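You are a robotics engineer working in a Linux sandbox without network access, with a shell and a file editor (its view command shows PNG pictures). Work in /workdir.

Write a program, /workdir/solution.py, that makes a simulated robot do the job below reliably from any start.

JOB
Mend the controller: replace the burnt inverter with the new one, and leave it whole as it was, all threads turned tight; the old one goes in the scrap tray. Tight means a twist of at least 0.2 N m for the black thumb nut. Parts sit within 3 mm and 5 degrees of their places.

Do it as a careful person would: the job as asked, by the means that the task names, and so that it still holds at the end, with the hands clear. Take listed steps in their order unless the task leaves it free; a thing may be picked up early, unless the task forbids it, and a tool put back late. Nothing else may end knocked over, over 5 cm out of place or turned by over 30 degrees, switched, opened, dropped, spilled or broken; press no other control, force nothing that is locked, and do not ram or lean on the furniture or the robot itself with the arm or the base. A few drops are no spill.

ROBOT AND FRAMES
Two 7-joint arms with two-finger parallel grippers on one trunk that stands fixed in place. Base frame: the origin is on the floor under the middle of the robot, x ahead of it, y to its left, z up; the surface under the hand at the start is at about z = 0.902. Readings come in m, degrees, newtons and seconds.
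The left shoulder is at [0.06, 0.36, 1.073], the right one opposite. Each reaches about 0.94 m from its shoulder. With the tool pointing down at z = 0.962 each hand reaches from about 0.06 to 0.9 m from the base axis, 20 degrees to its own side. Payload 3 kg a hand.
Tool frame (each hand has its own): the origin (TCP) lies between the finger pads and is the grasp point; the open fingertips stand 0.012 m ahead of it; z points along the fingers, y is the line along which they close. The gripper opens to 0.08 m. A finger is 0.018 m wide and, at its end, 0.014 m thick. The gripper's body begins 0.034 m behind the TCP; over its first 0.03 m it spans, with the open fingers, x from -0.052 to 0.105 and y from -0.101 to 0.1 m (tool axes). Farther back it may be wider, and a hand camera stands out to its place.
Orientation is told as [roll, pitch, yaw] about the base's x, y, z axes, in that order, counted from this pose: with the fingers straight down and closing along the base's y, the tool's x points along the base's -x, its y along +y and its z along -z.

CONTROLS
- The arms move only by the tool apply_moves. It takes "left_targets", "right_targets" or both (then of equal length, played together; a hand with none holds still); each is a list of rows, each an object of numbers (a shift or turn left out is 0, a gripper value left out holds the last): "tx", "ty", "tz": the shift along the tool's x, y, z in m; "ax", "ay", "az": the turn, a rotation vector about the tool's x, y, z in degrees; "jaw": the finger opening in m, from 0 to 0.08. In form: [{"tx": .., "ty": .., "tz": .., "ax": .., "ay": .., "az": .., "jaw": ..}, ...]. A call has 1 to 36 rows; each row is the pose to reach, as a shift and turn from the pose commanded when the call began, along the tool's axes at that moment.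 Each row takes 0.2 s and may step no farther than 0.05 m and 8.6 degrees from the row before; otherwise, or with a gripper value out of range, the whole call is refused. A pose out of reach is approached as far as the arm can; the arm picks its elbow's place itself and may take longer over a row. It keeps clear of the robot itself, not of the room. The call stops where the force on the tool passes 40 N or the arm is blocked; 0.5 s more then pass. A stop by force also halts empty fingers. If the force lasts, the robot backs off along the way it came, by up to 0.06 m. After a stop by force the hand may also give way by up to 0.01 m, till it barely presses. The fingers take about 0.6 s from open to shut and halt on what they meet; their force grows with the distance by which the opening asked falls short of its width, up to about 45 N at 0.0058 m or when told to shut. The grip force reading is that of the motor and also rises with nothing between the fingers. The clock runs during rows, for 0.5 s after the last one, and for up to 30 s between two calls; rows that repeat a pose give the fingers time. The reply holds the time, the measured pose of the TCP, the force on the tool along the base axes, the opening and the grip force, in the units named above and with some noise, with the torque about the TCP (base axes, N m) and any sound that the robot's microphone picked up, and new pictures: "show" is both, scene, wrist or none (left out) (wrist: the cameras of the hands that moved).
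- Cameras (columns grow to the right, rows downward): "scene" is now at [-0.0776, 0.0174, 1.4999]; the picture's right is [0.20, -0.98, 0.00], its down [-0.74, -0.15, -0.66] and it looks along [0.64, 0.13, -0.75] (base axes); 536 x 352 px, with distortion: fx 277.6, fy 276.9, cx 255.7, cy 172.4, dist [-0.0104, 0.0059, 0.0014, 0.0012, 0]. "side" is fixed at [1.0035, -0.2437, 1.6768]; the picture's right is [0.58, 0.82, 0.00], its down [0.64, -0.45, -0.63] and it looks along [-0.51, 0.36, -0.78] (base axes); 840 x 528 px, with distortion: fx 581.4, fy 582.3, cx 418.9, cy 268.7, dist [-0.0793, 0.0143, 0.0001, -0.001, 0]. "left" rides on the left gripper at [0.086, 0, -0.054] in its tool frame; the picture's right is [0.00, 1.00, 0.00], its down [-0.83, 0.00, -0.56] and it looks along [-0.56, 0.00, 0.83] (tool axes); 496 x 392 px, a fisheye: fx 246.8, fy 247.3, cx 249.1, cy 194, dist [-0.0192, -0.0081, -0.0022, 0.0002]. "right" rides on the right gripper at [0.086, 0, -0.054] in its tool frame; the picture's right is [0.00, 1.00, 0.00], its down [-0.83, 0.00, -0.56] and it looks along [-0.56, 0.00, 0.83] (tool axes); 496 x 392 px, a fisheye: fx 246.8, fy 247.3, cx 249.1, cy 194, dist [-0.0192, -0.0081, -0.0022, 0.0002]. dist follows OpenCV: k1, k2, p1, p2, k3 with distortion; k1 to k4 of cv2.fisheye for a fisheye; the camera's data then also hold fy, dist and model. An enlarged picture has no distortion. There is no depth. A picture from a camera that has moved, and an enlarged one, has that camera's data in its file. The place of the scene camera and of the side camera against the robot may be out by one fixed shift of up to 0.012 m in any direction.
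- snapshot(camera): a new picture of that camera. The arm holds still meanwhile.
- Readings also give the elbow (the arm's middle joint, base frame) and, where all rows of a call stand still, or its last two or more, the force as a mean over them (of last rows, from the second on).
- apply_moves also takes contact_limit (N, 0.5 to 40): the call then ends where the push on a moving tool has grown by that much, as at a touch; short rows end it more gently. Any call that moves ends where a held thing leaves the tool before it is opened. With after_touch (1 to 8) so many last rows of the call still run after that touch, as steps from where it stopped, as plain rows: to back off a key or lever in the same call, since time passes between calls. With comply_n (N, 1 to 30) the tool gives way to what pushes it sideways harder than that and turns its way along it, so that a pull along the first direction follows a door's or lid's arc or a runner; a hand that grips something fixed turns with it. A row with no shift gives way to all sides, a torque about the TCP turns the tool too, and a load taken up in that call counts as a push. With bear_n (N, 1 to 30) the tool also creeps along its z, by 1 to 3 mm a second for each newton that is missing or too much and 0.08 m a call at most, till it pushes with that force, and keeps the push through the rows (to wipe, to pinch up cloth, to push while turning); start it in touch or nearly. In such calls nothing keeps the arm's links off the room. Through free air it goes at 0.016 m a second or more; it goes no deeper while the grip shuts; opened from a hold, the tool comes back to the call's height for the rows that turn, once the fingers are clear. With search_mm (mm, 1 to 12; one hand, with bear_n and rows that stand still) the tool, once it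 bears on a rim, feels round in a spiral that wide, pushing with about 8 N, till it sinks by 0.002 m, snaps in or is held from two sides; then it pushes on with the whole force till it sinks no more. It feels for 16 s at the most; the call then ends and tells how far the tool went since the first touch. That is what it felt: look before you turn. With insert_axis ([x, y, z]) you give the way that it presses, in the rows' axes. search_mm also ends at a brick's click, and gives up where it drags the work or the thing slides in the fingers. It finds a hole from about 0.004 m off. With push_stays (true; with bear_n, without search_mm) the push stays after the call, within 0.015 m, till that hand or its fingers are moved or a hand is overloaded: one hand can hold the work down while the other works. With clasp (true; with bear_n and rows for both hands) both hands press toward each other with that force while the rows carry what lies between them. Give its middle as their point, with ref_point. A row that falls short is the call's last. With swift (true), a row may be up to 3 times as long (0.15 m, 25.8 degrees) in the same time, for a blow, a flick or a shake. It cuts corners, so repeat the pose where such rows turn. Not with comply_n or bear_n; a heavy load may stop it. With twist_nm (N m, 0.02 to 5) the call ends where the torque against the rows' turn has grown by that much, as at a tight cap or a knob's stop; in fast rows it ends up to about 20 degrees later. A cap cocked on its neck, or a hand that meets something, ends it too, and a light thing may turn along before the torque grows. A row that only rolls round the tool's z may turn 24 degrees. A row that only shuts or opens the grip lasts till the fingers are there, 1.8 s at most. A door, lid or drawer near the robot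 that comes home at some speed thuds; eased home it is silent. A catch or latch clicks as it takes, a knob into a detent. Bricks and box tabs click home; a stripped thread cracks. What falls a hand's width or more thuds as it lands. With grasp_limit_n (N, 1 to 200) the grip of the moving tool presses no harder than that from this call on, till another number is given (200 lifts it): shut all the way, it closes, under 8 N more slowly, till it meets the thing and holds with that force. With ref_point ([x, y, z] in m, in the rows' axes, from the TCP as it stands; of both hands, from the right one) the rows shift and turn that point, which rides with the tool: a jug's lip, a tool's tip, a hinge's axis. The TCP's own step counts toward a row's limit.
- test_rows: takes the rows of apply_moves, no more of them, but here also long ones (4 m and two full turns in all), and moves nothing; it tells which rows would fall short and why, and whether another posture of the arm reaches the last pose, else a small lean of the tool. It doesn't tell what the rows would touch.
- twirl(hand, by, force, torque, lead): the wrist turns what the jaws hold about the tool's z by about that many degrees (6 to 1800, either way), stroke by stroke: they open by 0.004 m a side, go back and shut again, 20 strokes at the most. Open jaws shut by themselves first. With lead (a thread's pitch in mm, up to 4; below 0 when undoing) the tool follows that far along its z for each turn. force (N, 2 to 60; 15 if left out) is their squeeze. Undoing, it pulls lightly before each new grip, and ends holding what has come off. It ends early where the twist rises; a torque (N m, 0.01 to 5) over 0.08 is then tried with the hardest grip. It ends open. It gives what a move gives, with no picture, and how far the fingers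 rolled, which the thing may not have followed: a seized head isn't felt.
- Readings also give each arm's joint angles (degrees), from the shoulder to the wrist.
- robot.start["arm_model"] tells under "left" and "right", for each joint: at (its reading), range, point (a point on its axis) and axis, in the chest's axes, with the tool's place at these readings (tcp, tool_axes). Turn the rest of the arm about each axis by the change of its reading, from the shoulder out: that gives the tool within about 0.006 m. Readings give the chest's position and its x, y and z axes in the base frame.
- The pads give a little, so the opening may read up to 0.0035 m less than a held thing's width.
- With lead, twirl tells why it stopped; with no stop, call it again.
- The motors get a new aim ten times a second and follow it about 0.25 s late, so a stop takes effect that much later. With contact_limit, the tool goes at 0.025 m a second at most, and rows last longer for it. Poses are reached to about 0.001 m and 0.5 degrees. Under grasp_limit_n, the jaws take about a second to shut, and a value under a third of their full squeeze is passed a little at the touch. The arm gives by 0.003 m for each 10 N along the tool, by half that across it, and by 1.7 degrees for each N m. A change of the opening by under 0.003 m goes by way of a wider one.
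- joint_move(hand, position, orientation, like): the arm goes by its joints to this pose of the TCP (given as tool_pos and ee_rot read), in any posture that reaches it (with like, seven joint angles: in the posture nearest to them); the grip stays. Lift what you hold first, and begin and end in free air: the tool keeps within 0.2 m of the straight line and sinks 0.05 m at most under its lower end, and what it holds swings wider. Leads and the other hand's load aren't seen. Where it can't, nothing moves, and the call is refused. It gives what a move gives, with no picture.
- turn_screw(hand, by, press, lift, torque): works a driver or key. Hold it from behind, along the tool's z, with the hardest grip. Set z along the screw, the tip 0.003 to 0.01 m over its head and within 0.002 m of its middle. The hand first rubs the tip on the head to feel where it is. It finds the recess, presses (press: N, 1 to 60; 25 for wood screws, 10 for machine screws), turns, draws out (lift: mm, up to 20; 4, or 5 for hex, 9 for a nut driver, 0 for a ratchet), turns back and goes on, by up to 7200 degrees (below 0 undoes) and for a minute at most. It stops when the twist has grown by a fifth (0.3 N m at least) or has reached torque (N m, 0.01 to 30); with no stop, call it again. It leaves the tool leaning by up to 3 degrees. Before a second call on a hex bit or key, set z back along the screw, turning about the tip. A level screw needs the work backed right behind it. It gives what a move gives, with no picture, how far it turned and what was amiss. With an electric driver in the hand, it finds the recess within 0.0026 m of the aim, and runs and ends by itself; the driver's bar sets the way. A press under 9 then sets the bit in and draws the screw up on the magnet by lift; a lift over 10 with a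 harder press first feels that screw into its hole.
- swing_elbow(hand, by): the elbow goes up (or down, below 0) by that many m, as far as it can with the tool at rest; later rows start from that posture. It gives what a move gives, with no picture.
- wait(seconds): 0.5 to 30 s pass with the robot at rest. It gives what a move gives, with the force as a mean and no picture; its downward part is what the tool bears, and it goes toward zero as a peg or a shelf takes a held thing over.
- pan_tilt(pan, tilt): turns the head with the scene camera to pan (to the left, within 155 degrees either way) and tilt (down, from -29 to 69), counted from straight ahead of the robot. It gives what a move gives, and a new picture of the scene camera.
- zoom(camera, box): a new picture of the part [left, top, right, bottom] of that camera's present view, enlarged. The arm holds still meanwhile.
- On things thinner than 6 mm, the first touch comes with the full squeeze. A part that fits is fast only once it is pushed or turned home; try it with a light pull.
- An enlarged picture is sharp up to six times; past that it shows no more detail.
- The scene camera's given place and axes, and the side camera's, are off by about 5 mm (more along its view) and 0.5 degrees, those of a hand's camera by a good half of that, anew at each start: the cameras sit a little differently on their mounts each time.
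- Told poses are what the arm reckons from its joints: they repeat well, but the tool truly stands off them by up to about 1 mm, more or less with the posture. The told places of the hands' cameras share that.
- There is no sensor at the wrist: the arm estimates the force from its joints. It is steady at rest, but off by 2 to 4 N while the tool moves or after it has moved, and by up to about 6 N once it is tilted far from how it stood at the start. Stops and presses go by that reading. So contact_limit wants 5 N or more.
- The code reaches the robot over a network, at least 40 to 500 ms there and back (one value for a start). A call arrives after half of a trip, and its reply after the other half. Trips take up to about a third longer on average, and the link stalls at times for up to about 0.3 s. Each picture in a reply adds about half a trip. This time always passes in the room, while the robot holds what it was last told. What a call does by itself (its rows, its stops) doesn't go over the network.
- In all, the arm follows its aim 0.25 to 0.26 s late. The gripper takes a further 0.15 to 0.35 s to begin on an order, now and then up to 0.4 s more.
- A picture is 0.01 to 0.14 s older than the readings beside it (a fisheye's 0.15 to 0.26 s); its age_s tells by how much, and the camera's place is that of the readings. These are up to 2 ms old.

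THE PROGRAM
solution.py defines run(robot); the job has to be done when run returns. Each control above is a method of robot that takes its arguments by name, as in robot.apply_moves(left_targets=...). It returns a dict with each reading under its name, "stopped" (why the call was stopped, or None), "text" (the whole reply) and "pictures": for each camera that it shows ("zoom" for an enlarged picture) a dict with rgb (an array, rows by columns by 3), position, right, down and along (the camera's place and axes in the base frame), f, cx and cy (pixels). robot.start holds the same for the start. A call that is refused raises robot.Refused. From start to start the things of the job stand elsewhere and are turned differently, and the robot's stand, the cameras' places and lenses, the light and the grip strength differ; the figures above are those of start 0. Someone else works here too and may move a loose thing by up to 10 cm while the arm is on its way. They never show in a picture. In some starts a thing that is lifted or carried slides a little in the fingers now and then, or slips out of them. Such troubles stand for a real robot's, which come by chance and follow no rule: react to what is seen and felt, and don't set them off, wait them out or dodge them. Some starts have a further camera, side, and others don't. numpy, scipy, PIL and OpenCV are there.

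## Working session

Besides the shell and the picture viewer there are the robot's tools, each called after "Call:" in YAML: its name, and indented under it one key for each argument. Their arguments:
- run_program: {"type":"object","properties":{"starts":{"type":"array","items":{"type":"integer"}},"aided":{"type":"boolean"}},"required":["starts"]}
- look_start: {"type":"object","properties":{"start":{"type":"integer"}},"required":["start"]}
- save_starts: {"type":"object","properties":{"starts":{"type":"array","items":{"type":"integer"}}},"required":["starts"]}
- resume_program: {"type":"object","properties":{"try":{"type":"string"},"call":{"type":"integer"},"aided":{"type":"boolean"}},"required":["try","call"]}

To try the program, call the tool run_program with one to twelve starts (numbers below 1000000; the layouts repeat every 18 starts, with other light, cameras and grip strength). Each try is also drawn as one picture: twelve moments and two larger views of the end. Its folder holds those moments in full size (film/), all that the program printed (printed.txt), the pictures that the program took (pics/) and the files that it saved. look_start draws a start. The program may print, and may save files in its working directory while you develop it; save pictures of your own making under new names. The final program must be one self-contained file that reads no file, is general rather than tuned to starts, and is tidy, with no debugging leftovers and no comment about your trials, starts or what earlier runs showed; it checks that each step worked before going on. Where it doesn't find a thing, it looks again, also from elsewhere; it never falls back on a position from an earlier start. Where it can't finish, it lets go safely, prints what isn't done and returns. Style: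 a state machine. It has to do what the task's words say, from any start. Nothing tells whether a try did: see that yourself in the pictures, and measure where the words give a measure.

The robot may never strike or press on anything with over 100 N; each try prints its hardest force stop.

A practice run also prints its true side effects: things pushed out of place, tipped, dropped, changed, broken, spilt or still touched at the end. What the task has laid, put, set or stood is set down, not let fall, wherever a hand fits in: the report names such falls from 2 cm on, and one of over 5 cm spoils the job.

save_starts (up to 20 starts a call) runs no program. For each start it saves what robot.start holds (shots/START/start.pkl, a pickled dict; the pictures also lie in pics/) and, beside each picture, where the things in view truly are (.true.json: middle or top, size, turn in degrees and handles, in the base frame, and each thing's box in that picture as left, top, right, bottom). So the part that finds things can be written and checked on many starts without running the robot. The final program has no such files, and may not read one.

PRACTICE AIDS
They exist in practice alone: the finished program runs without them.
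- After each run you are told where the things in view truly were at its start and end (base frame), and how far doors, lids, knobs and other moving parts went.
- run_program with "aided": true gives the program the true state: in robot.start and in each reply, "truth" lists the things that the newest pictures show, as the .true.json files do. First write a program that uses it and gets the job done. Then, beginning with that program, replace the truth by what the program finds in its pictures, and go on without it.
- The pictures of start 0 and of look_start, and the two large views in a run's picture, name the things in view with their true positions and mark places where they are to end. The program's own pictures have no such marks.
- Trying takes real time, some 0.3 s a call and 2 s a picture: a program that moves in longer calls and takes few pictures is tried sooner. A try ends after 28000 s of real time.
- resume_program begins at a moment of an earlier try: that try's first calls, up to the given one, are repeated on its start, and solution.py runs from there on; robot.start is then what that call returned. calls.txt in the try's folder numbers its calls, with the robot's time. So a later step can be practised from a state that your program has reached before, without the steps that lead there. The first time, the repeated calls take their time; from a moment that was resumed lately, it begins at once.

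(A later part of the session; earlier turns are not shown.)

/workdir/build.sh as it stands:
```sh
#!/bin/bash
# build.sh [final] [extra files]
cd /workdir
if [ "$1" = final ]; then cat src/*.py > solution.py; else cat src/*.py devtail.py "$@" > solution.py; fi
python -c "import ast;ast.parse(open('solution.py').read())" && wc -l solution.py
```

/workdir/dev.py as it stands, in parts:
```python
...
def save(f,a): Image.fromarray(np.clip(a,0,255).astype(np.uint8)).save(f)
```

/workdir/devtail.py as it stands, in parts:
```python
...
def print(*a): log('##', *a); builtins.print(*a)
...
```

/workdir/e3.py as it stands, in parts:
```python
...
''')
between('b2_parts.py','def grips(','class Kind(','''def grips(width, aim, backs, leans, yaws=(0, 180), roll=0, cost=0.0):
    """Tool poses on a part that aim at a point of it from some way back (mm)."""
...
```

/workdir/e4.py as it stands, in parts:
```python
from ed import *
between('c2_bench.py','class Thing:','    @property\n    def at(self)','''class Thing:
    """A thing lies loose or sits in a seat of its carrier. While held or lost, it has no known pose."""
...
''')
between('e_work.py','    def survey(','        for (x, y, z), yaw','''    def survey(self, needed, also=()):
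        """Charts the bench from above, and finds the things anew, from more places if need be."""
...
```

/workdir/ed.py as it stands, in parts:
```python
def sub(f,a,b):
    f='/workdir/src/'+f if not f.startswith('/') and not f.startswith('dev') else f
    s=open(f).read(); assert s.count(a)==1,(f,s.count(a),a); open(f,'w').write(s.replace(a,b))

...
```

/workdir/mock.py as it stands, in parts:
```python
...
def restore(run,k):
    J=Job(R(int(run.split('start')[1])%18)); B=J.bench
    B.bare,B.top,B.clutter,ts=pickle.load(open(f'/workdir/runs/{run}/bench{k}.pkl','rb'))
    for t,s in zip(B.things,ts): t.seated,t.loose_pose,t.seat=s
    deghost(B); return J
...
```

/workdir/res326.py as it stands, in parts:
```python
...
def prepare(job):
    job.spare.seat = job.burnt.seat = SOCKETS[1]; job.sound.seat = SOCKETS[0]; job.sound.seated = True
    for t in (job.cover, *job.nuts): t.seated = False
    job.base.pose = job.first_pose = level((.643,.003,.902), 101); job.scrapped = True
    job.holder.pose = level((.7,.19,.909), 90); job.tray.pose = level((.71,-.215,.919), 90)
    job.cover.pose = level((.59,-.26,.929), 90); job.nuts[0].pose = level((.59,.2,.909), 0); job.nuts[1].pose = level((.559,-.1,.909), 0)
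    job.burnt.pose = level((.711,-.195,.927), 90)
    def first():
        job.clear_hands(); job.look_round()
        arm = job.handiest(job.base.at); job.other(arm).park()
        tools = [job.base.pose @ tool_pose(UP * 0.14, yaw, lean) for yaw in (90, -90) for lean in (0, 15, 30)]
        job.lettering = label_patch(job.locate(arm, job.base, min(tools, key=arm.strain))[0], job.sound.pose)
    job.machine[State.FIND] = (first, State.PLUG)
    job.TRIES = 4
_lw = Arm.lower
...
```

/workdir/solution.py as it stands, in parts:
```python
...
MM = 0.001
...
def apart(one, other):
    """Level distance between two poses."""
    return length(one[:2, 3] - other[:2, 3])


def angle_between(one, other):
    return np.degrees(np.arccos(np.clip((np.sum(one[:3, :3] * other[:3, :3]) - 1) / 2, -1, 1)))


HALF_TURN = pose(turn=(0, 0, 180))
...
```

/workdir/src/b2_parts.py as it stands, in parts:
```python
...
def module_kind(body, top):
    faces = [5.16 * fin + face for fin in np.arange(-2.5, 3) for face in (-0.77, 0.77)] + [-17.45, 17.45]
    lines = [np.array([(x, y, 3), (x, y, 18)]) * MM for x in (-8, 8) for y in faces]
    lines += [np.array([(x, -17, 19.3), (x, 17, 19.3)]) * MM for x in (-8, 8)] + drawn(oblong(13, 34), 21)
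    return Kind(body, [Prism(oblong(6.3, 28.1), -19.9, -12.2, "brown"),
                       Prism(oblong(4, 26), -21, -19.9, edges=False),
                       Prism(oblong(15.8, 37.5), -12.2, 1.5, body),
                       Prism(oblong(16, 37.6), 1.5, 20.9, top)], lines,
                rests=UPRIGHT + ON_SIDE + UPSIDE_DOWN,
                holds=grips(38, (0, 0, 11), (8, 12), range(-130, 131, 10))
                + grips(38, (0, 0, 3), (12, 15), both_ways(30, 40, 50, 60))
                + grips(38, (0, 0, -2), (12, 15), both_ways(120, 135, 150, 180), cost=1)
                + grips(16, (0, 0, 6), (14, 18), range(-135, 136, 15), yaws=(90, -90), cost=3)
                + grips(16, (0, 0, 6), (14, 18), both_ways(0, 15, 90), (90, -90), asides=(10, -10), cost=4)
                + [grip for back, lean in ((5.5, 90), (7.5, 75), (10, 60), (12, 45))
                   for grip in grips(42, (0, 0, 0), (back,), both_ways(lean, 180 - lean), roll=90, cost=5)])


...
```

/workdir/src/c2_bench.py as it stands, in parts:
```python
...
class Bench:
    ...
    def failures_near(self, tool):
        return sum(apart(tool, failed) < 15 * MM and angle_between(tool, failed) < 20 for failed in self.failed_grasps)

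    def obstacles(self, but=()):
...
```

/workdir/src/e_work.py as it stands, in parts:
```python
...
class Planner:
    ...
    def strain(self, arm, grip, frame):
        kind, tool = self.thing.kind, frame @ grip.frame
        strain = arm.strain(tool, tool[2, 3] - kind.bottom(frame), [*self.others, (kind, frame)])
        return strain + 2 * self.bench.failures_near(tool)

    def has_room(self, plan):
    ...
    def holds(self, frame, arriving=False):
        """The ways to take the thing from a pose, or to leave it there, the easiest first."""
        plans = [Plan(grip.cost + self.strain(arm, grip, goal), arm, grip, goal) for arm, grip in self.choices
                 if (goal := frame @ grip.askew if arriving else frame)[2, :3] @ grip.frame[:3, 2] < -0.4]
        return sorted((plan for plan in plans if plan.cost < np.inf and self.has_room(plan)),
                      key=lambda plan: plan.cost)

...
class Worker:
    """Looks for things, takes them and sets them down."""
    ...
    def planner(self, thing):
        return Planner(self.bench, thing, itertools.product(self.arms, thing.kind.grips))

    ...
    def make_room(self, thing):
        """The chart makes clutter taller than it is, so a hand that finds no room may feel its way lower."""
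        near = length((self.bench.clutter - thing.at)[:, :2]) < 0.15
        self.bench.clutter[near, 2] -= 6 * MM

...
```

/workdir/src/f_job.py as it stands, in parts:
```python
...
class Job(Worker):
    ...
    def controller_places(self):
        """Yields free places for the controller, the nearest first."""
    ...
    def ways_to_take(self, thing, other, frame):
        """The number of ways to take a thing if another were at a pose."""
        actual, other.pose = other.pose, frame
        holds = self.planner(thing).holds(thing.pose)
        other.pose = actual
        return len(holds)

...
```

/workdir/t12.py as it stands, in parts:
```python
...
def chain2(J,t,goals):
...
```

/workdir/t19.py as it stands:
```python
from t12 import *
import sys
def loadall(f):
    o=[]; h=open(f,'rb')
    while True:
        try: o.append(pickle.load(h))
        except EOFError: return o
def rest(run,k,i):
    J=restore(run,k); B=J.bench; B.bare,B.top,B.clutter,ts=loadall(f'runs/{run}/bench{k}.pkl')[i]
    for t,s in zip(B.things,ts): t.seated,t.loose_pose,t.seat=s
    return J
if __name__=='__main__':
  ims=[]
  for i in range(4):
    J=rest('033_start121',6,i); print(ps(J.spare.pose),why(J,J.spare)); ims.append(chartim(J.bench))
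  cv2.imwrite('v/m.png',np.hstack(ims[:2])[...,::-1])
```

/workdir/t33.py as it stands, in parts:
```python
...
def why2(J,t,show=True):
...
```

```bash
cd /workdir && export OMP_NUM_THREADS=1 && python t20.py | cut -c1-110 | grep -E "^( 1| 2|12|15|16|17)"; ./build.sh res326.py
```

```text
 1 pull r -10 help -40 // shift[  0. -10.] | r w16 44>45 | r w38 0>0  14s // l w58 0>0 // l w25 0>0 // r w25 0
 2 pull r -10 help -50 // r w16 47>45 | l w38 0>0  11s // r w58 0>0 // l w25 0>0 // r w25 0>0
12 pull r -10 help -50 // shift[ 0. 10.] | r w16 30>30 | l w38 0>0  13s // r w58 0>0 // l w25 0>0 // l w25 0>0
15 pull r -10 help -50 // l w38 20>20 | l w38 0>0  13s // r w58 0>0 // l w25 0>0 // l w25 0>0
16 pull r -10 help -50 // l w38 20>20 // l w58 0>0 // l w25 0>0 // l w25 0>0
17 pull r -10 help -50 // l w38 20>20 t90 | l w38 30>60 | l w38 0>0  36s // r w58 0>0 // l w25 0>0 // r w25 0>
1947 solution.py
```

Call:
resume_program:
  try: "050_start326"
  call: 231
  aided: true

```text
start 326: the program ran to its end; ended at 1318 s after 267 calls; force stops 0; side effects: none; picture: runs/055_start326/film.png
truly, at the start (base frame, m): motor controller base middle [0.643, 0.003, 0.95], turned -79.0 degrees; inverter middle [0.822, -0.002, 0.923], turned -25.0 degrees; blue controller cover middle [0.643, 0.003, 0.953], turned -79.0 degrees; black thumb nut middle [0.631, 0.062, 0.987], turned -79.0 degrees; black thumb nut middle [0.654, -0.056, 0.987], turned -79.0 degrees; scrap top [0.71, -0.215, 0.906], turned -90.0 degrees; spares holder middle [0.7, 0.19, 0.909], turned -90.0 degrees; scrap tray middle [0.71, -0.215, 0.919], turned -90.0 degrees; parts scale middle [0.698, -0.45, 0.911], turned -90.0 degrees; safety goggles middle [0.898, 0.15, 0.939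], turned -70.0 degrees; parts scale tare button middle [0.612, -0.505, 0.921], slid to -0.0 (shut 0.0, open 0.002); left rework bench drawer middle [0.696, -0.071, 0.778], slid to 0.0 (shut 0.0, open 0.415)
truly, at the end (base frame, m): motor controller base middle [0.621, -0.029, 0.95], turned -80.0 degrees; inverter middle [0.617, -0.009, 0.949], turned -80.0 degrees; inverter middle [0.842, -0.009, 0.91], turned -52.0 degrees; blue controller cover middle [0.59, -0.26, 0.929], turned -90.0 degrees; black thumb nut middle [0.59, 0.2, 0.909], turned 120.0 degrees; black thumb nut middle [0.559, -0.1, 0.909], turned -30.0 degrees; burnt inverter middle [0.711, -0.195, 0.927], turned -90.0 degrees; scrap top [0.71, -0.215, 0.906], turned -90.0 degrees; parts scale tare button middle [0.612, -0.505, 0.921], slid to -0.0 (shut 0.0, open 0.002); parts scale middle [0.698, -0.45, 0.911], turned -90.0 degrees; scrap tray middle [0.71, -0.215, 0.919], turned -90.0 degrees; spares holder middle [0.7, 0.19, 0.909], turned -90.0 degrees
truly, parts that move: parts scale tare button slides from 0 (shut) to 2 (open) mm: -0 at the start, -0 to -0 on the way, -0 at the end; left rework bench drawer slides from 0 (shut) to 415 (open) mm: 0 at the start, 0 to 0 on the way, 0 at the end
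plug the new inverter in: the new inverter cannot be gripped as it must be
plug the new inverter in: the new inverter cannot be gripped as it must be
plug the new inverter in: the new inverter cannot be gripped as it must be
plug the new inverter in: the left hand met something on its way down
Not done: plug the new inverter in; put the cover on; do the nuts up tight; leave the controller in its place
```

```bash
cd /workdir && export OMP_NUM_THREADS=1 && grep -v -E "calib|settle|n(9|31|1) " runs/055_start326/log.txt | sed -E -e 's/ +/ /g' | cut -c1-190 | grep -v -E "NUT|COVER|TRAY|HOLDER|travel| elbow [lr]|n6 v1" | sed -n 3,75p; ls runs/055_start326/pics | grep side; ./build.sh; cat > t40.py <<'E'
from t33 import *
J=restore('055_start326',6); t=J.spare
for k in range(14):
    P=[(J.ways_to_take(t,J.base,g),((g-J.base.pose)[:2,3]*1000).round().tolist()) for g in J.controller_places()]
    print(k,len(J.planner(t).holds(t.pose)),len(P),[p for p in P if p[0]][:6]); Worker.make_room(J,t)
    if k in (3,8): print('\n'.join(why2(J,t)))
E
python t40.py
```

```text
 751.3 fit#45 BASE n7 v2 (641.3 1.8 900.8 y100.2 t0.0) like 0.69 err [ 0.25 -0.17 -1.24] yaw -80.0 tilt 0
 751.3 STATE plug the new inverter in cpu 62
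 751.3 ## plug the new inverter in: the new inverter cannot be gripped as it must be
 751.3 STATE clear the hands and look again cpu 103
 784.9 let_go l (641.1 1.7 1061.2 y10.1 t0.1) q[18 25 17 86 -8 70 46] w79.9 F[-0.7 -1. -0.2]
 820.4 fit#49 BASE n7 v2 (640.9 2.1 899.8 y100.0 t0.0) like 0.68 err [-0.09 0.09 -2.18] yaw -80.0 tilt 0
 832.0 fit#51 MODULE n7 v2 (842.2 -8.0 909.0 y158.3 t89.4) like 0.60 err [ 0.17 0.95 -0.96] yaw -52.0 tilt 90
 869.5 STATE plug the new inverter in cpu 111
 869.5 ## plug the new inverter in: the new inverter cannot be gripped as it must be
 869.5 STATE clear the hands and look again cpu 147
 930.6 fit#61 BASE n7 v2 (640.9 2.1 900.5 y100.0 t0.0) like 0.68 err [-0.09 0.09 -1.5 ] yaw -80.0 tilt 0
 942.1 fit#63 MODULE n7 v2 (841.3 -9.1 910.2 y158.0 t89.4) like 0.59 err [-0.71 -0.06 0.22] yaw -52.0 tilt 90
 979.5 STATE plug the new inverter in cpu 155
1017.6 fit#71 MODULE n7 v2 (841.4 -9.9 908.5 y158.0 t89.4) like 0.49 err [-0.64 -0.86 -1.5 ] yaw -52.0 tilt 90
1025.6 fit#73 MODULE n7 v2 (840.9 -9.9 909.5 y158.0 t89.4) like 0.50 err [-1.13 -0.89 -0.47] yaw -52.0 tilt 90
1025.6 ## plug the new inverter in: the new inverter cannot be gripped as it must be
1025.6 STATE clear the hands and look again cpu 218
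1058.8 let_go r (832.9 -30.3 1041.1 y-112.8 t45.9) q[ 6 45 20 70 32 39 109] w79.9 F[-0.1 2.2 -1.3]
1094.8 fit#77 BASE n7 v2 (640.8 2.2 900.6 y100.1 t0.0) like 0.70 err [-0.18 0.22 -1.35] yaw -80.0 tilt 0
1106.4 fit#79 MODULE n7 v2 (841.8 -9.0 909.5 y157.7 t89.4) like 0.56 err [-0.24 -0.02 -0.5 ] yaw -52.0 tilt 90
1143.6 STATE plug the new inverter in cpu 225
1172.2 fit#87 BASE n7 v2 (640.9 2.7 900.9 y100.2 t0.0) like 0.54 err [-0.1 0.7 -1.09] yaw -80.0 tilt 0
1181.0 lower l (630.0 61.7 971.4 y-169.8 t0.0) q[ 9 23 21 103 -10 55 -136] w20.8 F[-0.9 0.1 1.1]
1195.0 let_go l (613.5 31.0 1023.2 y-169.8 t0.1) q[ 11 20 23 100 -9 61 -134] w20.8 F[ 0.3 -2. 0.9]
1198.5 fit#89 BASE n7 v2 (627.0 -27.0 900.9 y103.8 t0.0) like 0.63 err [-1.02 -0.04 -1.05] yaw -76.0 tilt 0
1211.9 fit#91 BASE n7 v2 (627.8 -26.5 900.1 y103.8 t0.0) like 0.72 err [-0.23 0.53 -1.88] yaw -76.0 tilt 0
1220.9 lower r (641.6 -85.3 970.8 y103.8 t0.2) q[ -4 26 33 103 -17 56 -68] w21.1 F[-0.8 1.5 0.2]
1233.7 let_go r (630.7 -84.5 1023.8 y103.4 t0.2) q[ -5 20 34 102 -13 61 -69] w20.8 F[ 0.3 1.4 -1.6]
1237.3 fit#93 BASE n7 v2 (620.9 -27.9 900.3 y100.4 t0.0) like 0.72 err [-0.05 1.08 -1.75] yaw -80.0 tilt 0
1273.0 fit#95 MODULE n7 v2 (841.6 -9.3 910.2 y158.0 t89.4) like 0.55 err [-0.41 -0.25 0.17] yaw -52.0 tilt 90
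1305.0 stop: stopped in row 19 (left hand): the force on the tool changed by as much as was asked; the 
1306.2 stop: stopped in row 3 (left hand): the force on the tool changed by as much as was asked; the c
1306.2 MET l (837.5 -7.9 947.5 y156.9 t30.7) q[ 16 55 14 65 -24 32 -165] w50.8 F[-1. -0.2 -0.7] M [ 0.15 0.07 -0.36] elbow [0.35 0.26 1.19] goal (846.0 -11.3 920.6 y156.9 t30.6)
1306.2 ## plug the new inverter in: the left hand met something on its way down
1312.2 let_go l (827.5 -4.2 1027.4 y156.9 t30.8) q[ 14 47 17 67 -22 38 -166] w63.7 F[ 1.6 -0.6 -2.3]
1318.3 ## Not done: plug the new inverter in; put the cover on; do the nuts up tight; leave the controller in its place
1318.3 END cpu 301
549_side.json
549_side.png
1919 solution.py
0 0 175 []
1 0 175 []
2 0 175 []
3 0 175 []
l w38 lean31 st0.694 H:clut-4 F:contr-7
l w38 lean31 st0.681 H:clut-4 F:contr4 F:sound7
l w38 lean31 st0.679 H:clut-3 F:contr7 F:sound8
r w38 lean41 st0.696 H:clut-5 F:contr-14 F:sound-20
r w38 lean46 st0.679 F:contr-11 F:sound-21
4 0 175 []
5 0 175 []
6 0 175 [(1, [-22.0, -12.0]), (2, [-26.0, -15.0]), (2, [-30.0, -17.0]), (2, [69.0, -40.0]), (2, [74.0, -42.0]), (2, [78.0, -45.0])]
7 0 175 [(1, [-22.0, -12.0]), (2, [-26.0, -15.0]), (2, [-30.0, -17.0]), (2, [69.0, -40.0]), (2, [74.0, -42.0]), (2, [78.0, -45.0])]
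8 0 175 [(2, [-22.0, -12.0]), (3, [-26.0, -15.0]), (3, [-30.0, -17.0]), (1, [69.0, 40.0]), (2, [69.0, -40.0]), (1, [-74.0, 42.0])]
l w38 lean31 st0.694 F:contr-7
l w38 lean31 st0.681 F:contr4 F:sound7
l w38 lean31 st0.679 F:contr7 F:sound8
r w38 lean41 st0.696 F:contr-14 F:sound-20
r w38 lean46 st0.679 F:contr-11 F:sound-21
9 0 175 [(2, [-22.0, -12.0]), (3, [-26.0, -15.0]), (3, [-30.0, -17.0]), (1, [69.0, 40.0]), (2, [69.0, -40.0]), (1, [-74.0, 42.0])]
10 0 175 [(2, [-22.0, -12.0]), (3, [-26.0, -15.0]), (3, [-30.0, -17.0]), (1, [69.0, 40.0]), (2, [69.0, -40.0]), (1, [-74.0, 42.0])]
11 0 175 [(2, [-22.0, -12.0]), (3, [-26.0, -15.0]), (3, [-30.0, -17.0]), (1, [69.0, 40.0]), (2, [69.0, -40.0]), (1, [-74.0, 42.0])]
12 0 175 [(2, [-22.0, -12.0]), (3, [-26.0, -15.0]), (3, [-30.0, -17.0]), (1, [69.0, 40.0]), (2, [69.0, -40.0]), (1, [-74.0, 42.0])]
13 0 175 [(2, [-22.0, -12.0]), (3, [-26.0, -15.0]), (3, [-30.0, -17.0]), (1, [69.0, 40.0]), (2, [69.0, -40.0]), (1, [-74.0, 42.0])]
```

```bash
cd /workdir && ls runs/055_start326/pics | tail -6; python - <<'E'
from PIL import Image
import glob
a=Image.open('runs/055_start326/pics/549_side.png').crop((340,130,740,430)).resize((1000,750),Image.LANCZOS); b=Image.open(glob.glob('runs/055_start326/pics/55*_scene.png')[0]); b=b.resize((b.width*2,b.height*2),Image.LANCZOS)
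M=Image.new('RGB',(a.width+b.width,a.height)); M.paste(a,(0,0)); M.paste(b,(a.width,0)); M.save('v/m.png')
E
```

```text
549_side.json
549_side.png
550_scene.json
550_scene.png
551_left.json
551_left.png
```

View /workdir/v/m.png

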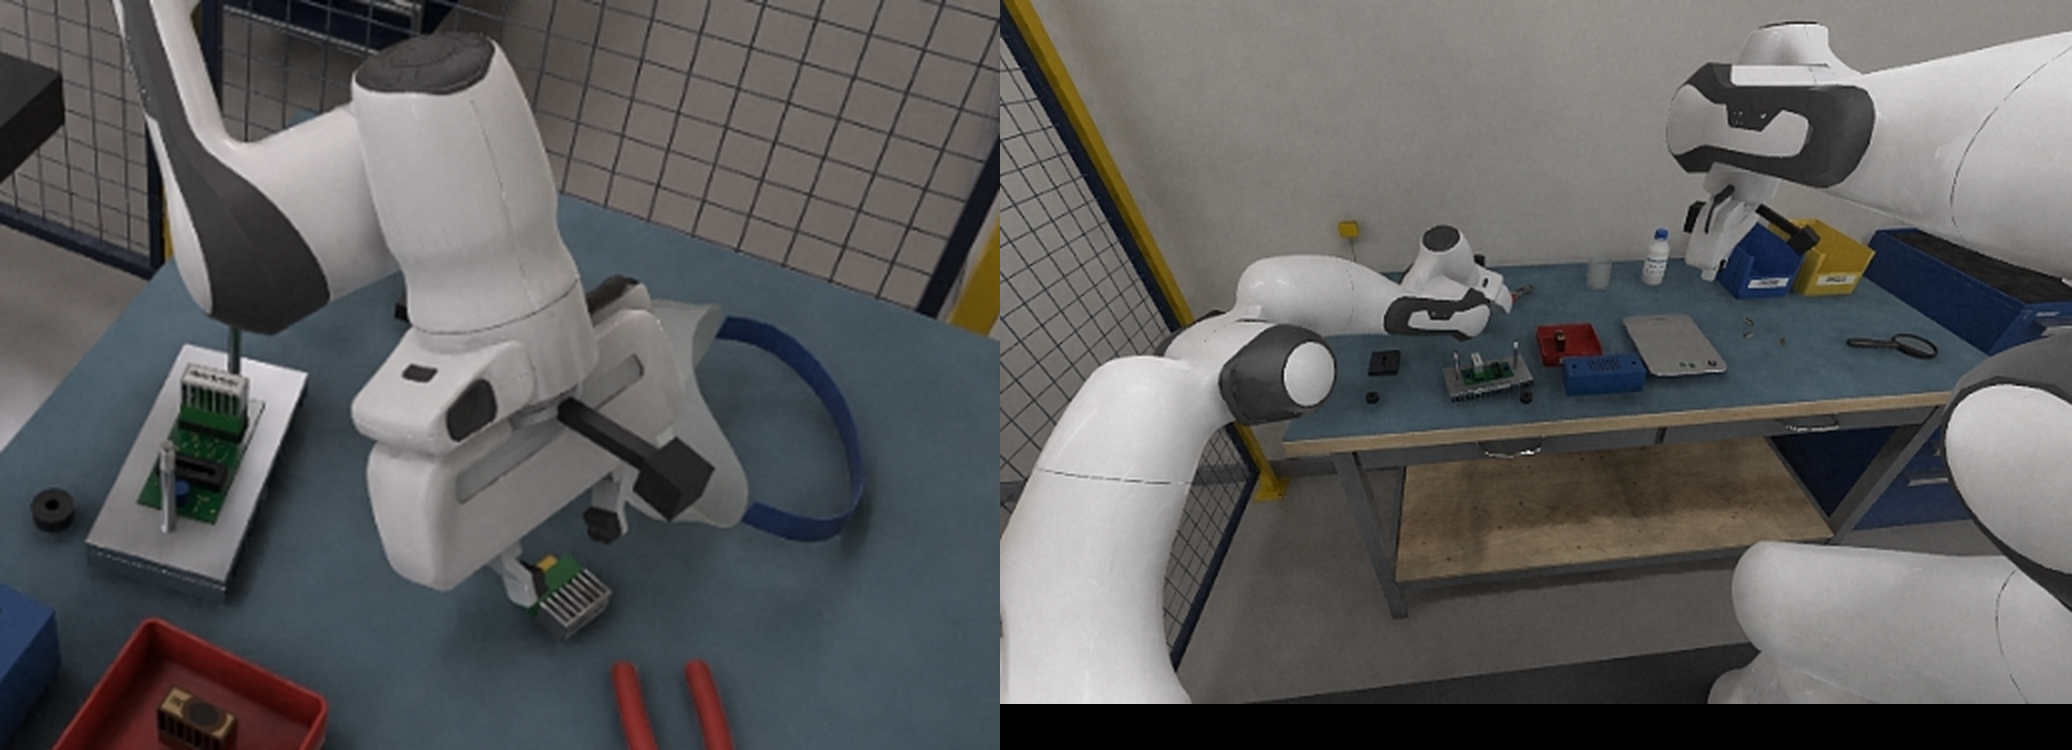

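```bash
cd /workdir && export OMP_NUM_THREADS=1 && cp src_050/d_arm.py src_050/f_job.py src/ && python - <<'E'
from ed import sub
sub('b2_parts.py','((5.5, 90), (7.5, 75), (10, 60), (12, 45))','((6, 90), (8, 75), (11, 60), (13.5, 45))')
sub('c2_bench.py','''        return sum(apart(tool, failed) < 15 * MM and angle_between(tool, failed) < 20 for failed in self.failed_grasps)
''','''        """How often a grasp like this one has failed; one with the hand half turned counts half."""
        return sum(weight for failed in self.failed_grasps for weight, like in ((1, failed), (0.5, failed @ HALF_TURN))
                   if apart(tool, like) < 20 * MM and angle_between(tool, like) < 20)
''')
sub('e_work.py','''        return strain + 2 * self.bench.failures_near(tool)
''','''        failures = self.bench.failures_near(tool)
        return strain + 2 * failures if failures <= 1 or self.thing.seated else np.inf
''')
E
./build.sh; diff -r src src_050 | grep -c '^[<>]'; cat > t40.py <<'E'
from t33 import *
for r in ('053_start326','055_start326','054_start326'):
    J=restore(r,6); t=J.spare
    print(chain2(J,t,lambda:[t.home]))
E
python t40.py;  ./build.sh res326.py; sed -i 's/job.TRIES = 4/job.TRIES = 6/' solution.py
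```

```text
1919 solution.py
30
- | - | - | r w42 45>45 t90 | l w38 0>0 t90 | l w38 30>60 t0 | r w38 0>0 t0  73s
- | - | - | r w42 46>45 t90 | l w38 0>0 t90 | l w38 30>60 t0 | r w38 0>0 t0  68s
- | - | r w42 45>45 t90 | l w38 0>0 t90 | l w38 30>60 t0 | r w38 0>0 t0  69s
1947 solution.py
```

Call:
resume_program:
  try: "050_start326"
  call: 231
  aided: true

```text
start 326: the program ran to its end; ended at 1670 s after 466 calls; force stops 0; side effects: none; picture: runs/056_start326/film.png
truly, at the start (base frame, m): motor controller base middle [0.643, 0.003, 0.95], turned -79.0 degrees; inverter middle [0.822, -0.002, 0.923], turned -25.0 degrees; blue controller cover middle [0.643, 0.003, 0.953], turned -79.0 degrees; black thumb nut middle [0.631, 0.062, 0.987], turned -79.0 degrees; black thumb nut middle [0.654, -0.056, 0.987], turned -79.0 degrees; scrap top [0.71, -0.215, 0.906], turned -90.0 degrees; spares holder middle [0.7, 0.19, 0.909], turned -90.0 degrees; scrap tray middle [0.71, -0.215, 0.919], turned -90.0 degrees; parts scale middle [0.698, -0.45, 0.911], turned -90.0 degrees; safety goggles middle [0.898, 0.15, 0.939], turned -70.0 degrees; parts scale tare button middle [0.612, -0.505, 0.921], slid to -0.0 (shut 0.0, open 0.002); left rework bench drawer middle [0.696, -0.071, 0.778], slid to 0.0 (shut 0.0, open 0.415)
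truly, at the end (base frame, m): motor controller base middle [0.641, 0.004, 0.95], turned -81.0 degrees; inverter middle [0.638, 0.023, 0.949], turned -81.0 degrees; inverter middle [0.645, -0.016, 0.949], turned -81.0 degrees; blue controller cover middle [0.641, 0.004, 0.953], turned -81.0 degrees; black thumb nut middle [0.631, 0.063, 0.987], turned 89.0 degrees; black thumb nut middle [0.651, -0.056, 0.987], turned -60.0 degrees; burnt inverter middle [0.711, -0.195, 0.927], turned -90.0 degrees; scrap top [0.71, -0.215, 0.906], turned -90.0 degrees; parts scale tare button middle [0.612, -0.505, 0.921], slid to -0.0 (shut 0.0, open 0.002); parts scale middle [0.698, -0.45, 0.911], turned -90.0 degrees; scrap tray middle [0.71, -0.215, 0.919], turned -90.0 degrees; spares holder middle [0.7, 0.19, 0.909], turned -90.0 degrees
truly, parts that move: parts scale tare button slides from 0 (shut) to 2 (open) mm: -0 at the start, -0 to -0 on the way, -0 at the end; left rework bench drawer slides from 0 (shut) to 415 (open) mm: 0 at the start, 0 to 0 on the way, 0 at the end
plug the new inverter in: the new inverter slipped out of the fingers
The controller is mended.
```

```bash
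cd /workdir && grep -v -E "calib|settle|changed by as much|n(9|31|1) " runs/056_start326/log.txt | sed -E -e 's/q\[[^]]*\]//' -e 's/ +/ /g' | cut -c1-135 | grep -v -E "NUT|COVER|TRAY|HOLDER|travel|elbow|BASE|let_go|n6 v1" | sed -n 3,45p; cp -r src src_056
```

```text
 795.0 fit#46 MODULE n7 v2 (841.6 -9.6 909.0 y157.3 t89.7) like 0.47 err [-0.44 -0.61 -0.97] yaw -52.0 tilt 90
 803.4 fit#48 MODULE n7 v2 (841.5 -9.5 909.8 y157.6 t89.7) like 0.49 err [-0.49 -0.51 -0.19] yaw -52.0 tilt 90
 837.8 lower r (836.7 -18.7 919.0 y-112.4 t45.1) w55.1 F[-1.4 2.1 -0.6]
 843.4 seize r (837.9 -18.7 918.6 y-112.9 t45.4) w40.9 F[-0.4 2.5 -2.2]
 857.3 load True [ 1.33 -0.64 13.47] (590.3 131.0 1020.5 y91.7 t89.6) err [0.34 1. 0.48] yaw -145.0 tilt 90
 863.3 ## plug the new inverter in: the new inverter slipped out of the fingers
 863.3 STATE clear the hands and look again cpu 122
 917.4 fit#55 MODULE n7 v2 (855.3 -8.2 910.9 y158.7 t89.7) like 0.00 err [217.25 -30.2 -38.11] yaw -80.0 tilt 0
 923.6 fit#57 MODULE n7 v2 (642.8 -24.5 950.8 y100.2 t0.0) like 0.23 err [ 4.75 -46.54 1.81] yaw -80.0 tilt 0
1034.0 STATE plug the new inverter in cpu 188
1062.5 fit#99 MODULE n7 v2 (588.4 132.9 910.5 y90.2 t90.0) like 0.55 err [-0.56 0.91 0.49] yaw -90.0 tilt 90
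1095.3 lower l (587.6 122.1 918.3 y-89.9 t0.3) w51.2 F[-0.1 -0.2 -0.5]
1097.8 seize l (588.3 121.9 918.7 y-89.5 t0.2) w37.0 F[-0.7 -0.2 -0.2]
1106.7 load True [10.3 0.06 9.28] (681.0 280.9 1018.2 y-119.9 t88.7) err [-0. -0.08 -0.83] yaw 178.0 tilt 90
1112.6 lower l (685.9 289.4 925.9 y60.1 t1.2) w37.0 F[ 0.1 0.9 -1.4]
1115.5 touch True l (685.4 288.9 919.2 y60.1 t1.7) w37.0 F[-0.5 -0.6 0. ] dz 4.2
1143.2 fit#102 MODULE n7 v1 (680.6 280.9 911.0 y-119.6 t90.0) like 0.56 err [ 0.64 -0.07 1.02] yaw 60.0 tilt 90
1158.3 lower l (690.1 298.6 918.5 y60.2 t50.0) w50.2 F[-1.6 1.4 -2.9]
1163.8 seize l (690.7 298.5 918.7 y60.3 t49.9) w37.3 F[ 0.4 0.8 -0.5]
1176.6 load True [ 7. 0.14 22.33] (645.5 -19.9 1031.9 y100.1 t1.8) err [ 0.51 -0.91 -1.13] yaw -80.0 tilt 0
1182.7 lower l (643.2 -8.7 983.9 y-80.1 t41.7) w37.3 F[-0.6 0.4 -1.3]
1182.7 fit#108 MODULE n60 v1 (17.1 -0.3 38.0 y-178.7 t138.0) like 0.06 
1182.7 load False [ 7. 0.14 22.33] (644.9 -18.2 962.6 y100.0 t0.0) err [-0.13 -1.18 -0.43] yaw -80.0 tilt 2
1194.4 >> heard: snap
1194.4 touch False l (643.2 -7.8 969.8 y-80.0 t41.9) w37.3 F[-2.2 3. 19.5] dz 9.7
1205.1 fit#109 MODULE n7 v1 (644.7 -17.2 949.4 y100.1 t0.0) like 0.63 err [-0.31 -0.18 0.4 ] yaw -80.0 tilt 1
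1205.1 STATE put the cover on cpu 256
1226.9 lower r (590.6 -259.3 948.6 y90.1 t0.3) w70.9 F[-0.8 2.1 0.3]
1232.5 seize r (589.9 -259.5 948.7 y89.7 t0.1) w57.8 F[ 0.3 1.3 -0.7]
1243.4 load True [ 0.08 -0.16 20.8 ] (641.7 2.2 1039.2 y100.4 t0.2) err [ 0.66 0.19 -0.8 ] yaw -80.0 tilt 0
1249.2 lower r (641.8 2.8 997.4 y100.1 t0.1) w57.8 F[ 0.3 2.4 -2.4]
1249.2 load True [-0.08 -0.21 20.82] (642.0 3.0 976.6 y100.3 t0.3) err [-0.01 0.96 -1.42] yaw -80.0 tilt 0
1258.6 touch True r (641.5 2.7 972.7 y100.2 t0.1) w57.8 F[-0.7 1.3 0.7] dz 4.2
1272.6 STATE do the nuts up tight cpu 266
1296.4 lower l (590.7 198.9 916.5 y-59.7 t0.3) w38.3 F[-0.3 -1.2 1. ]
1301.5 seize l (589.9 199.3 916.8 y-59.7 t0.2) w25.1 F[ 0.4 -0.7 1.3]
1311.4 load True [ 0.14 -0. 7.54] (631.1 60.5 1019.9 y10.1 t0.5) err [ 0.11 -0.48 -0.14] yaw 131.0 tilt 0
1314.8 lower l (631.1 60.6 1015.4 y-49.6 t0.8) w25.1 F[ 1.4 -0.9 0.5]
1314.8 load True [0.27 0.02 7.43] (631.0 60.9 1008.0 y10.4 t0.3) err [ 0.01 -0.1 -0.03] yaw 131.0 tilt 0
1318.5 touch True l (630.4 61.3 1001.8 y-49.6 t0.4) w25.1 F[-0.2 -1.3 1.8] dz 4.7
1333.5 lower l (630.5 61.3 1002.4 y40.5 t0.1) w38.0 F[-1.9 -0.4 1.4]
1341.2 stroke l (629.8 61.2 1001.9 y159.6 t0.4) w25.7 F[ 0.6 -1.1 1.4]
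1347.8 stroke l (629.2 61.7 1000.9 y159.5 t0.4) w24.8 F[-3.3 0.5 1.2]
```

```bash
cd /workdir && sed -i 's/both_ways(lean, 180 - lean), roll=90, cost=5/both_ways(lean, 180 - lean), roll=90, cost=10/' src/b2_parts.py && ./build.sh final && awk 'length>120{print FILENAME": "FNR}' solution.py; diff final_050.py solution.py; cp -r src src_057; cp solution.py final_057.py
```

```text
1849 solution.py
247c247,248
<                 + grips(42, (0, 0, 0), (12, 15), both_ways(45, 60, 75, 90, 105, 120, 135), roll=90, cost=3))
---
>                 + [grip for back, lean in ((6, 90), (8, 75), (11, 60), (13.5, 45))
>                    for grip in grips(42, (0, 0, 0), (back,), both_ways(lean, 180 - lean), roll=90, cost=10)])
598c599
<         """Maps the bare mat. Clutter is what stands before no mat and is no known thing."""
---
>         """Maps the bare mat. Clutter is what stands on the bench, before no mat, and is no known thing."""
615,623c616,622
<         clutter = []
<         for rise in np.arange(5, 90, 10) * MM:
<             points = self.grid[self.top] + UP * rise
<             behind = [view.eye + (points - view.eye) / (1 - rise / (view.eye[2] - self.HEIGHT)) for view in views]
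<             empty = np.any([self.look_up(*pair) for pair in zip(mats, behind)], axis=0)
<             votes, sights = (np.sum([self.look_up(*pair) for pair in zip(layers, behind)], axis=0)
<                              for layers in (odd, shown))
<             clutter.append(points[~empty & (votes > np.maximum(sights / 2, 1))])
<         self.clutter = np.vstack(clutter)
---
>         points = np.array([self.grid + UP * rise for rise in np.arange(5, 90, 10) * MM])
>         behind = [view.eye + (points - view.eye) * (view.eye[2] - self.HEIGHT) / (view.eye - points)[..., 2:]
>                   for view in views]
>         empty, votes, sights = (np.sum([self.look_up(*pair) for pair in zip(layers, behind)], axis=0)
>                                 for layers in (mats, odd, shown))
>         lumps, _ = ndimage.label(self.top & (empty == 0) & (votes > np.maximum(sights / 2, 1)), np.ones((3, 3, 3)))
>         self.clutter = points[(lumps > 0) & np.isin(lumps, lumps[:2])]
656c655,657
<         return sum(apart(tool, failed) < 15 * MM and angle_between(tool, failed) < 20 for failed in self.failed_grasps)
---
>         """How often a grasp like this one has failed; one with the hand half turned counts half."""
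>         return sum(weight for failed in self.failed_grasps for weight, like in ((1, failed), (0.5, failed @ HALF_TURN))
>                    if apart(tool, like) < 20 * MM and angle_between(tool, like) < 20)
1046c1047,1048
<         return strain + 2 * self.bench.failures_near(tool)
---
>         failures = self.bench.failures_near(tool)
>         return strain + 2 * failures if failures <= 1 or self.thing.seated else np.inf
1263c1265
<         for _ in range(8):
---
>         for _ in range(14):
```

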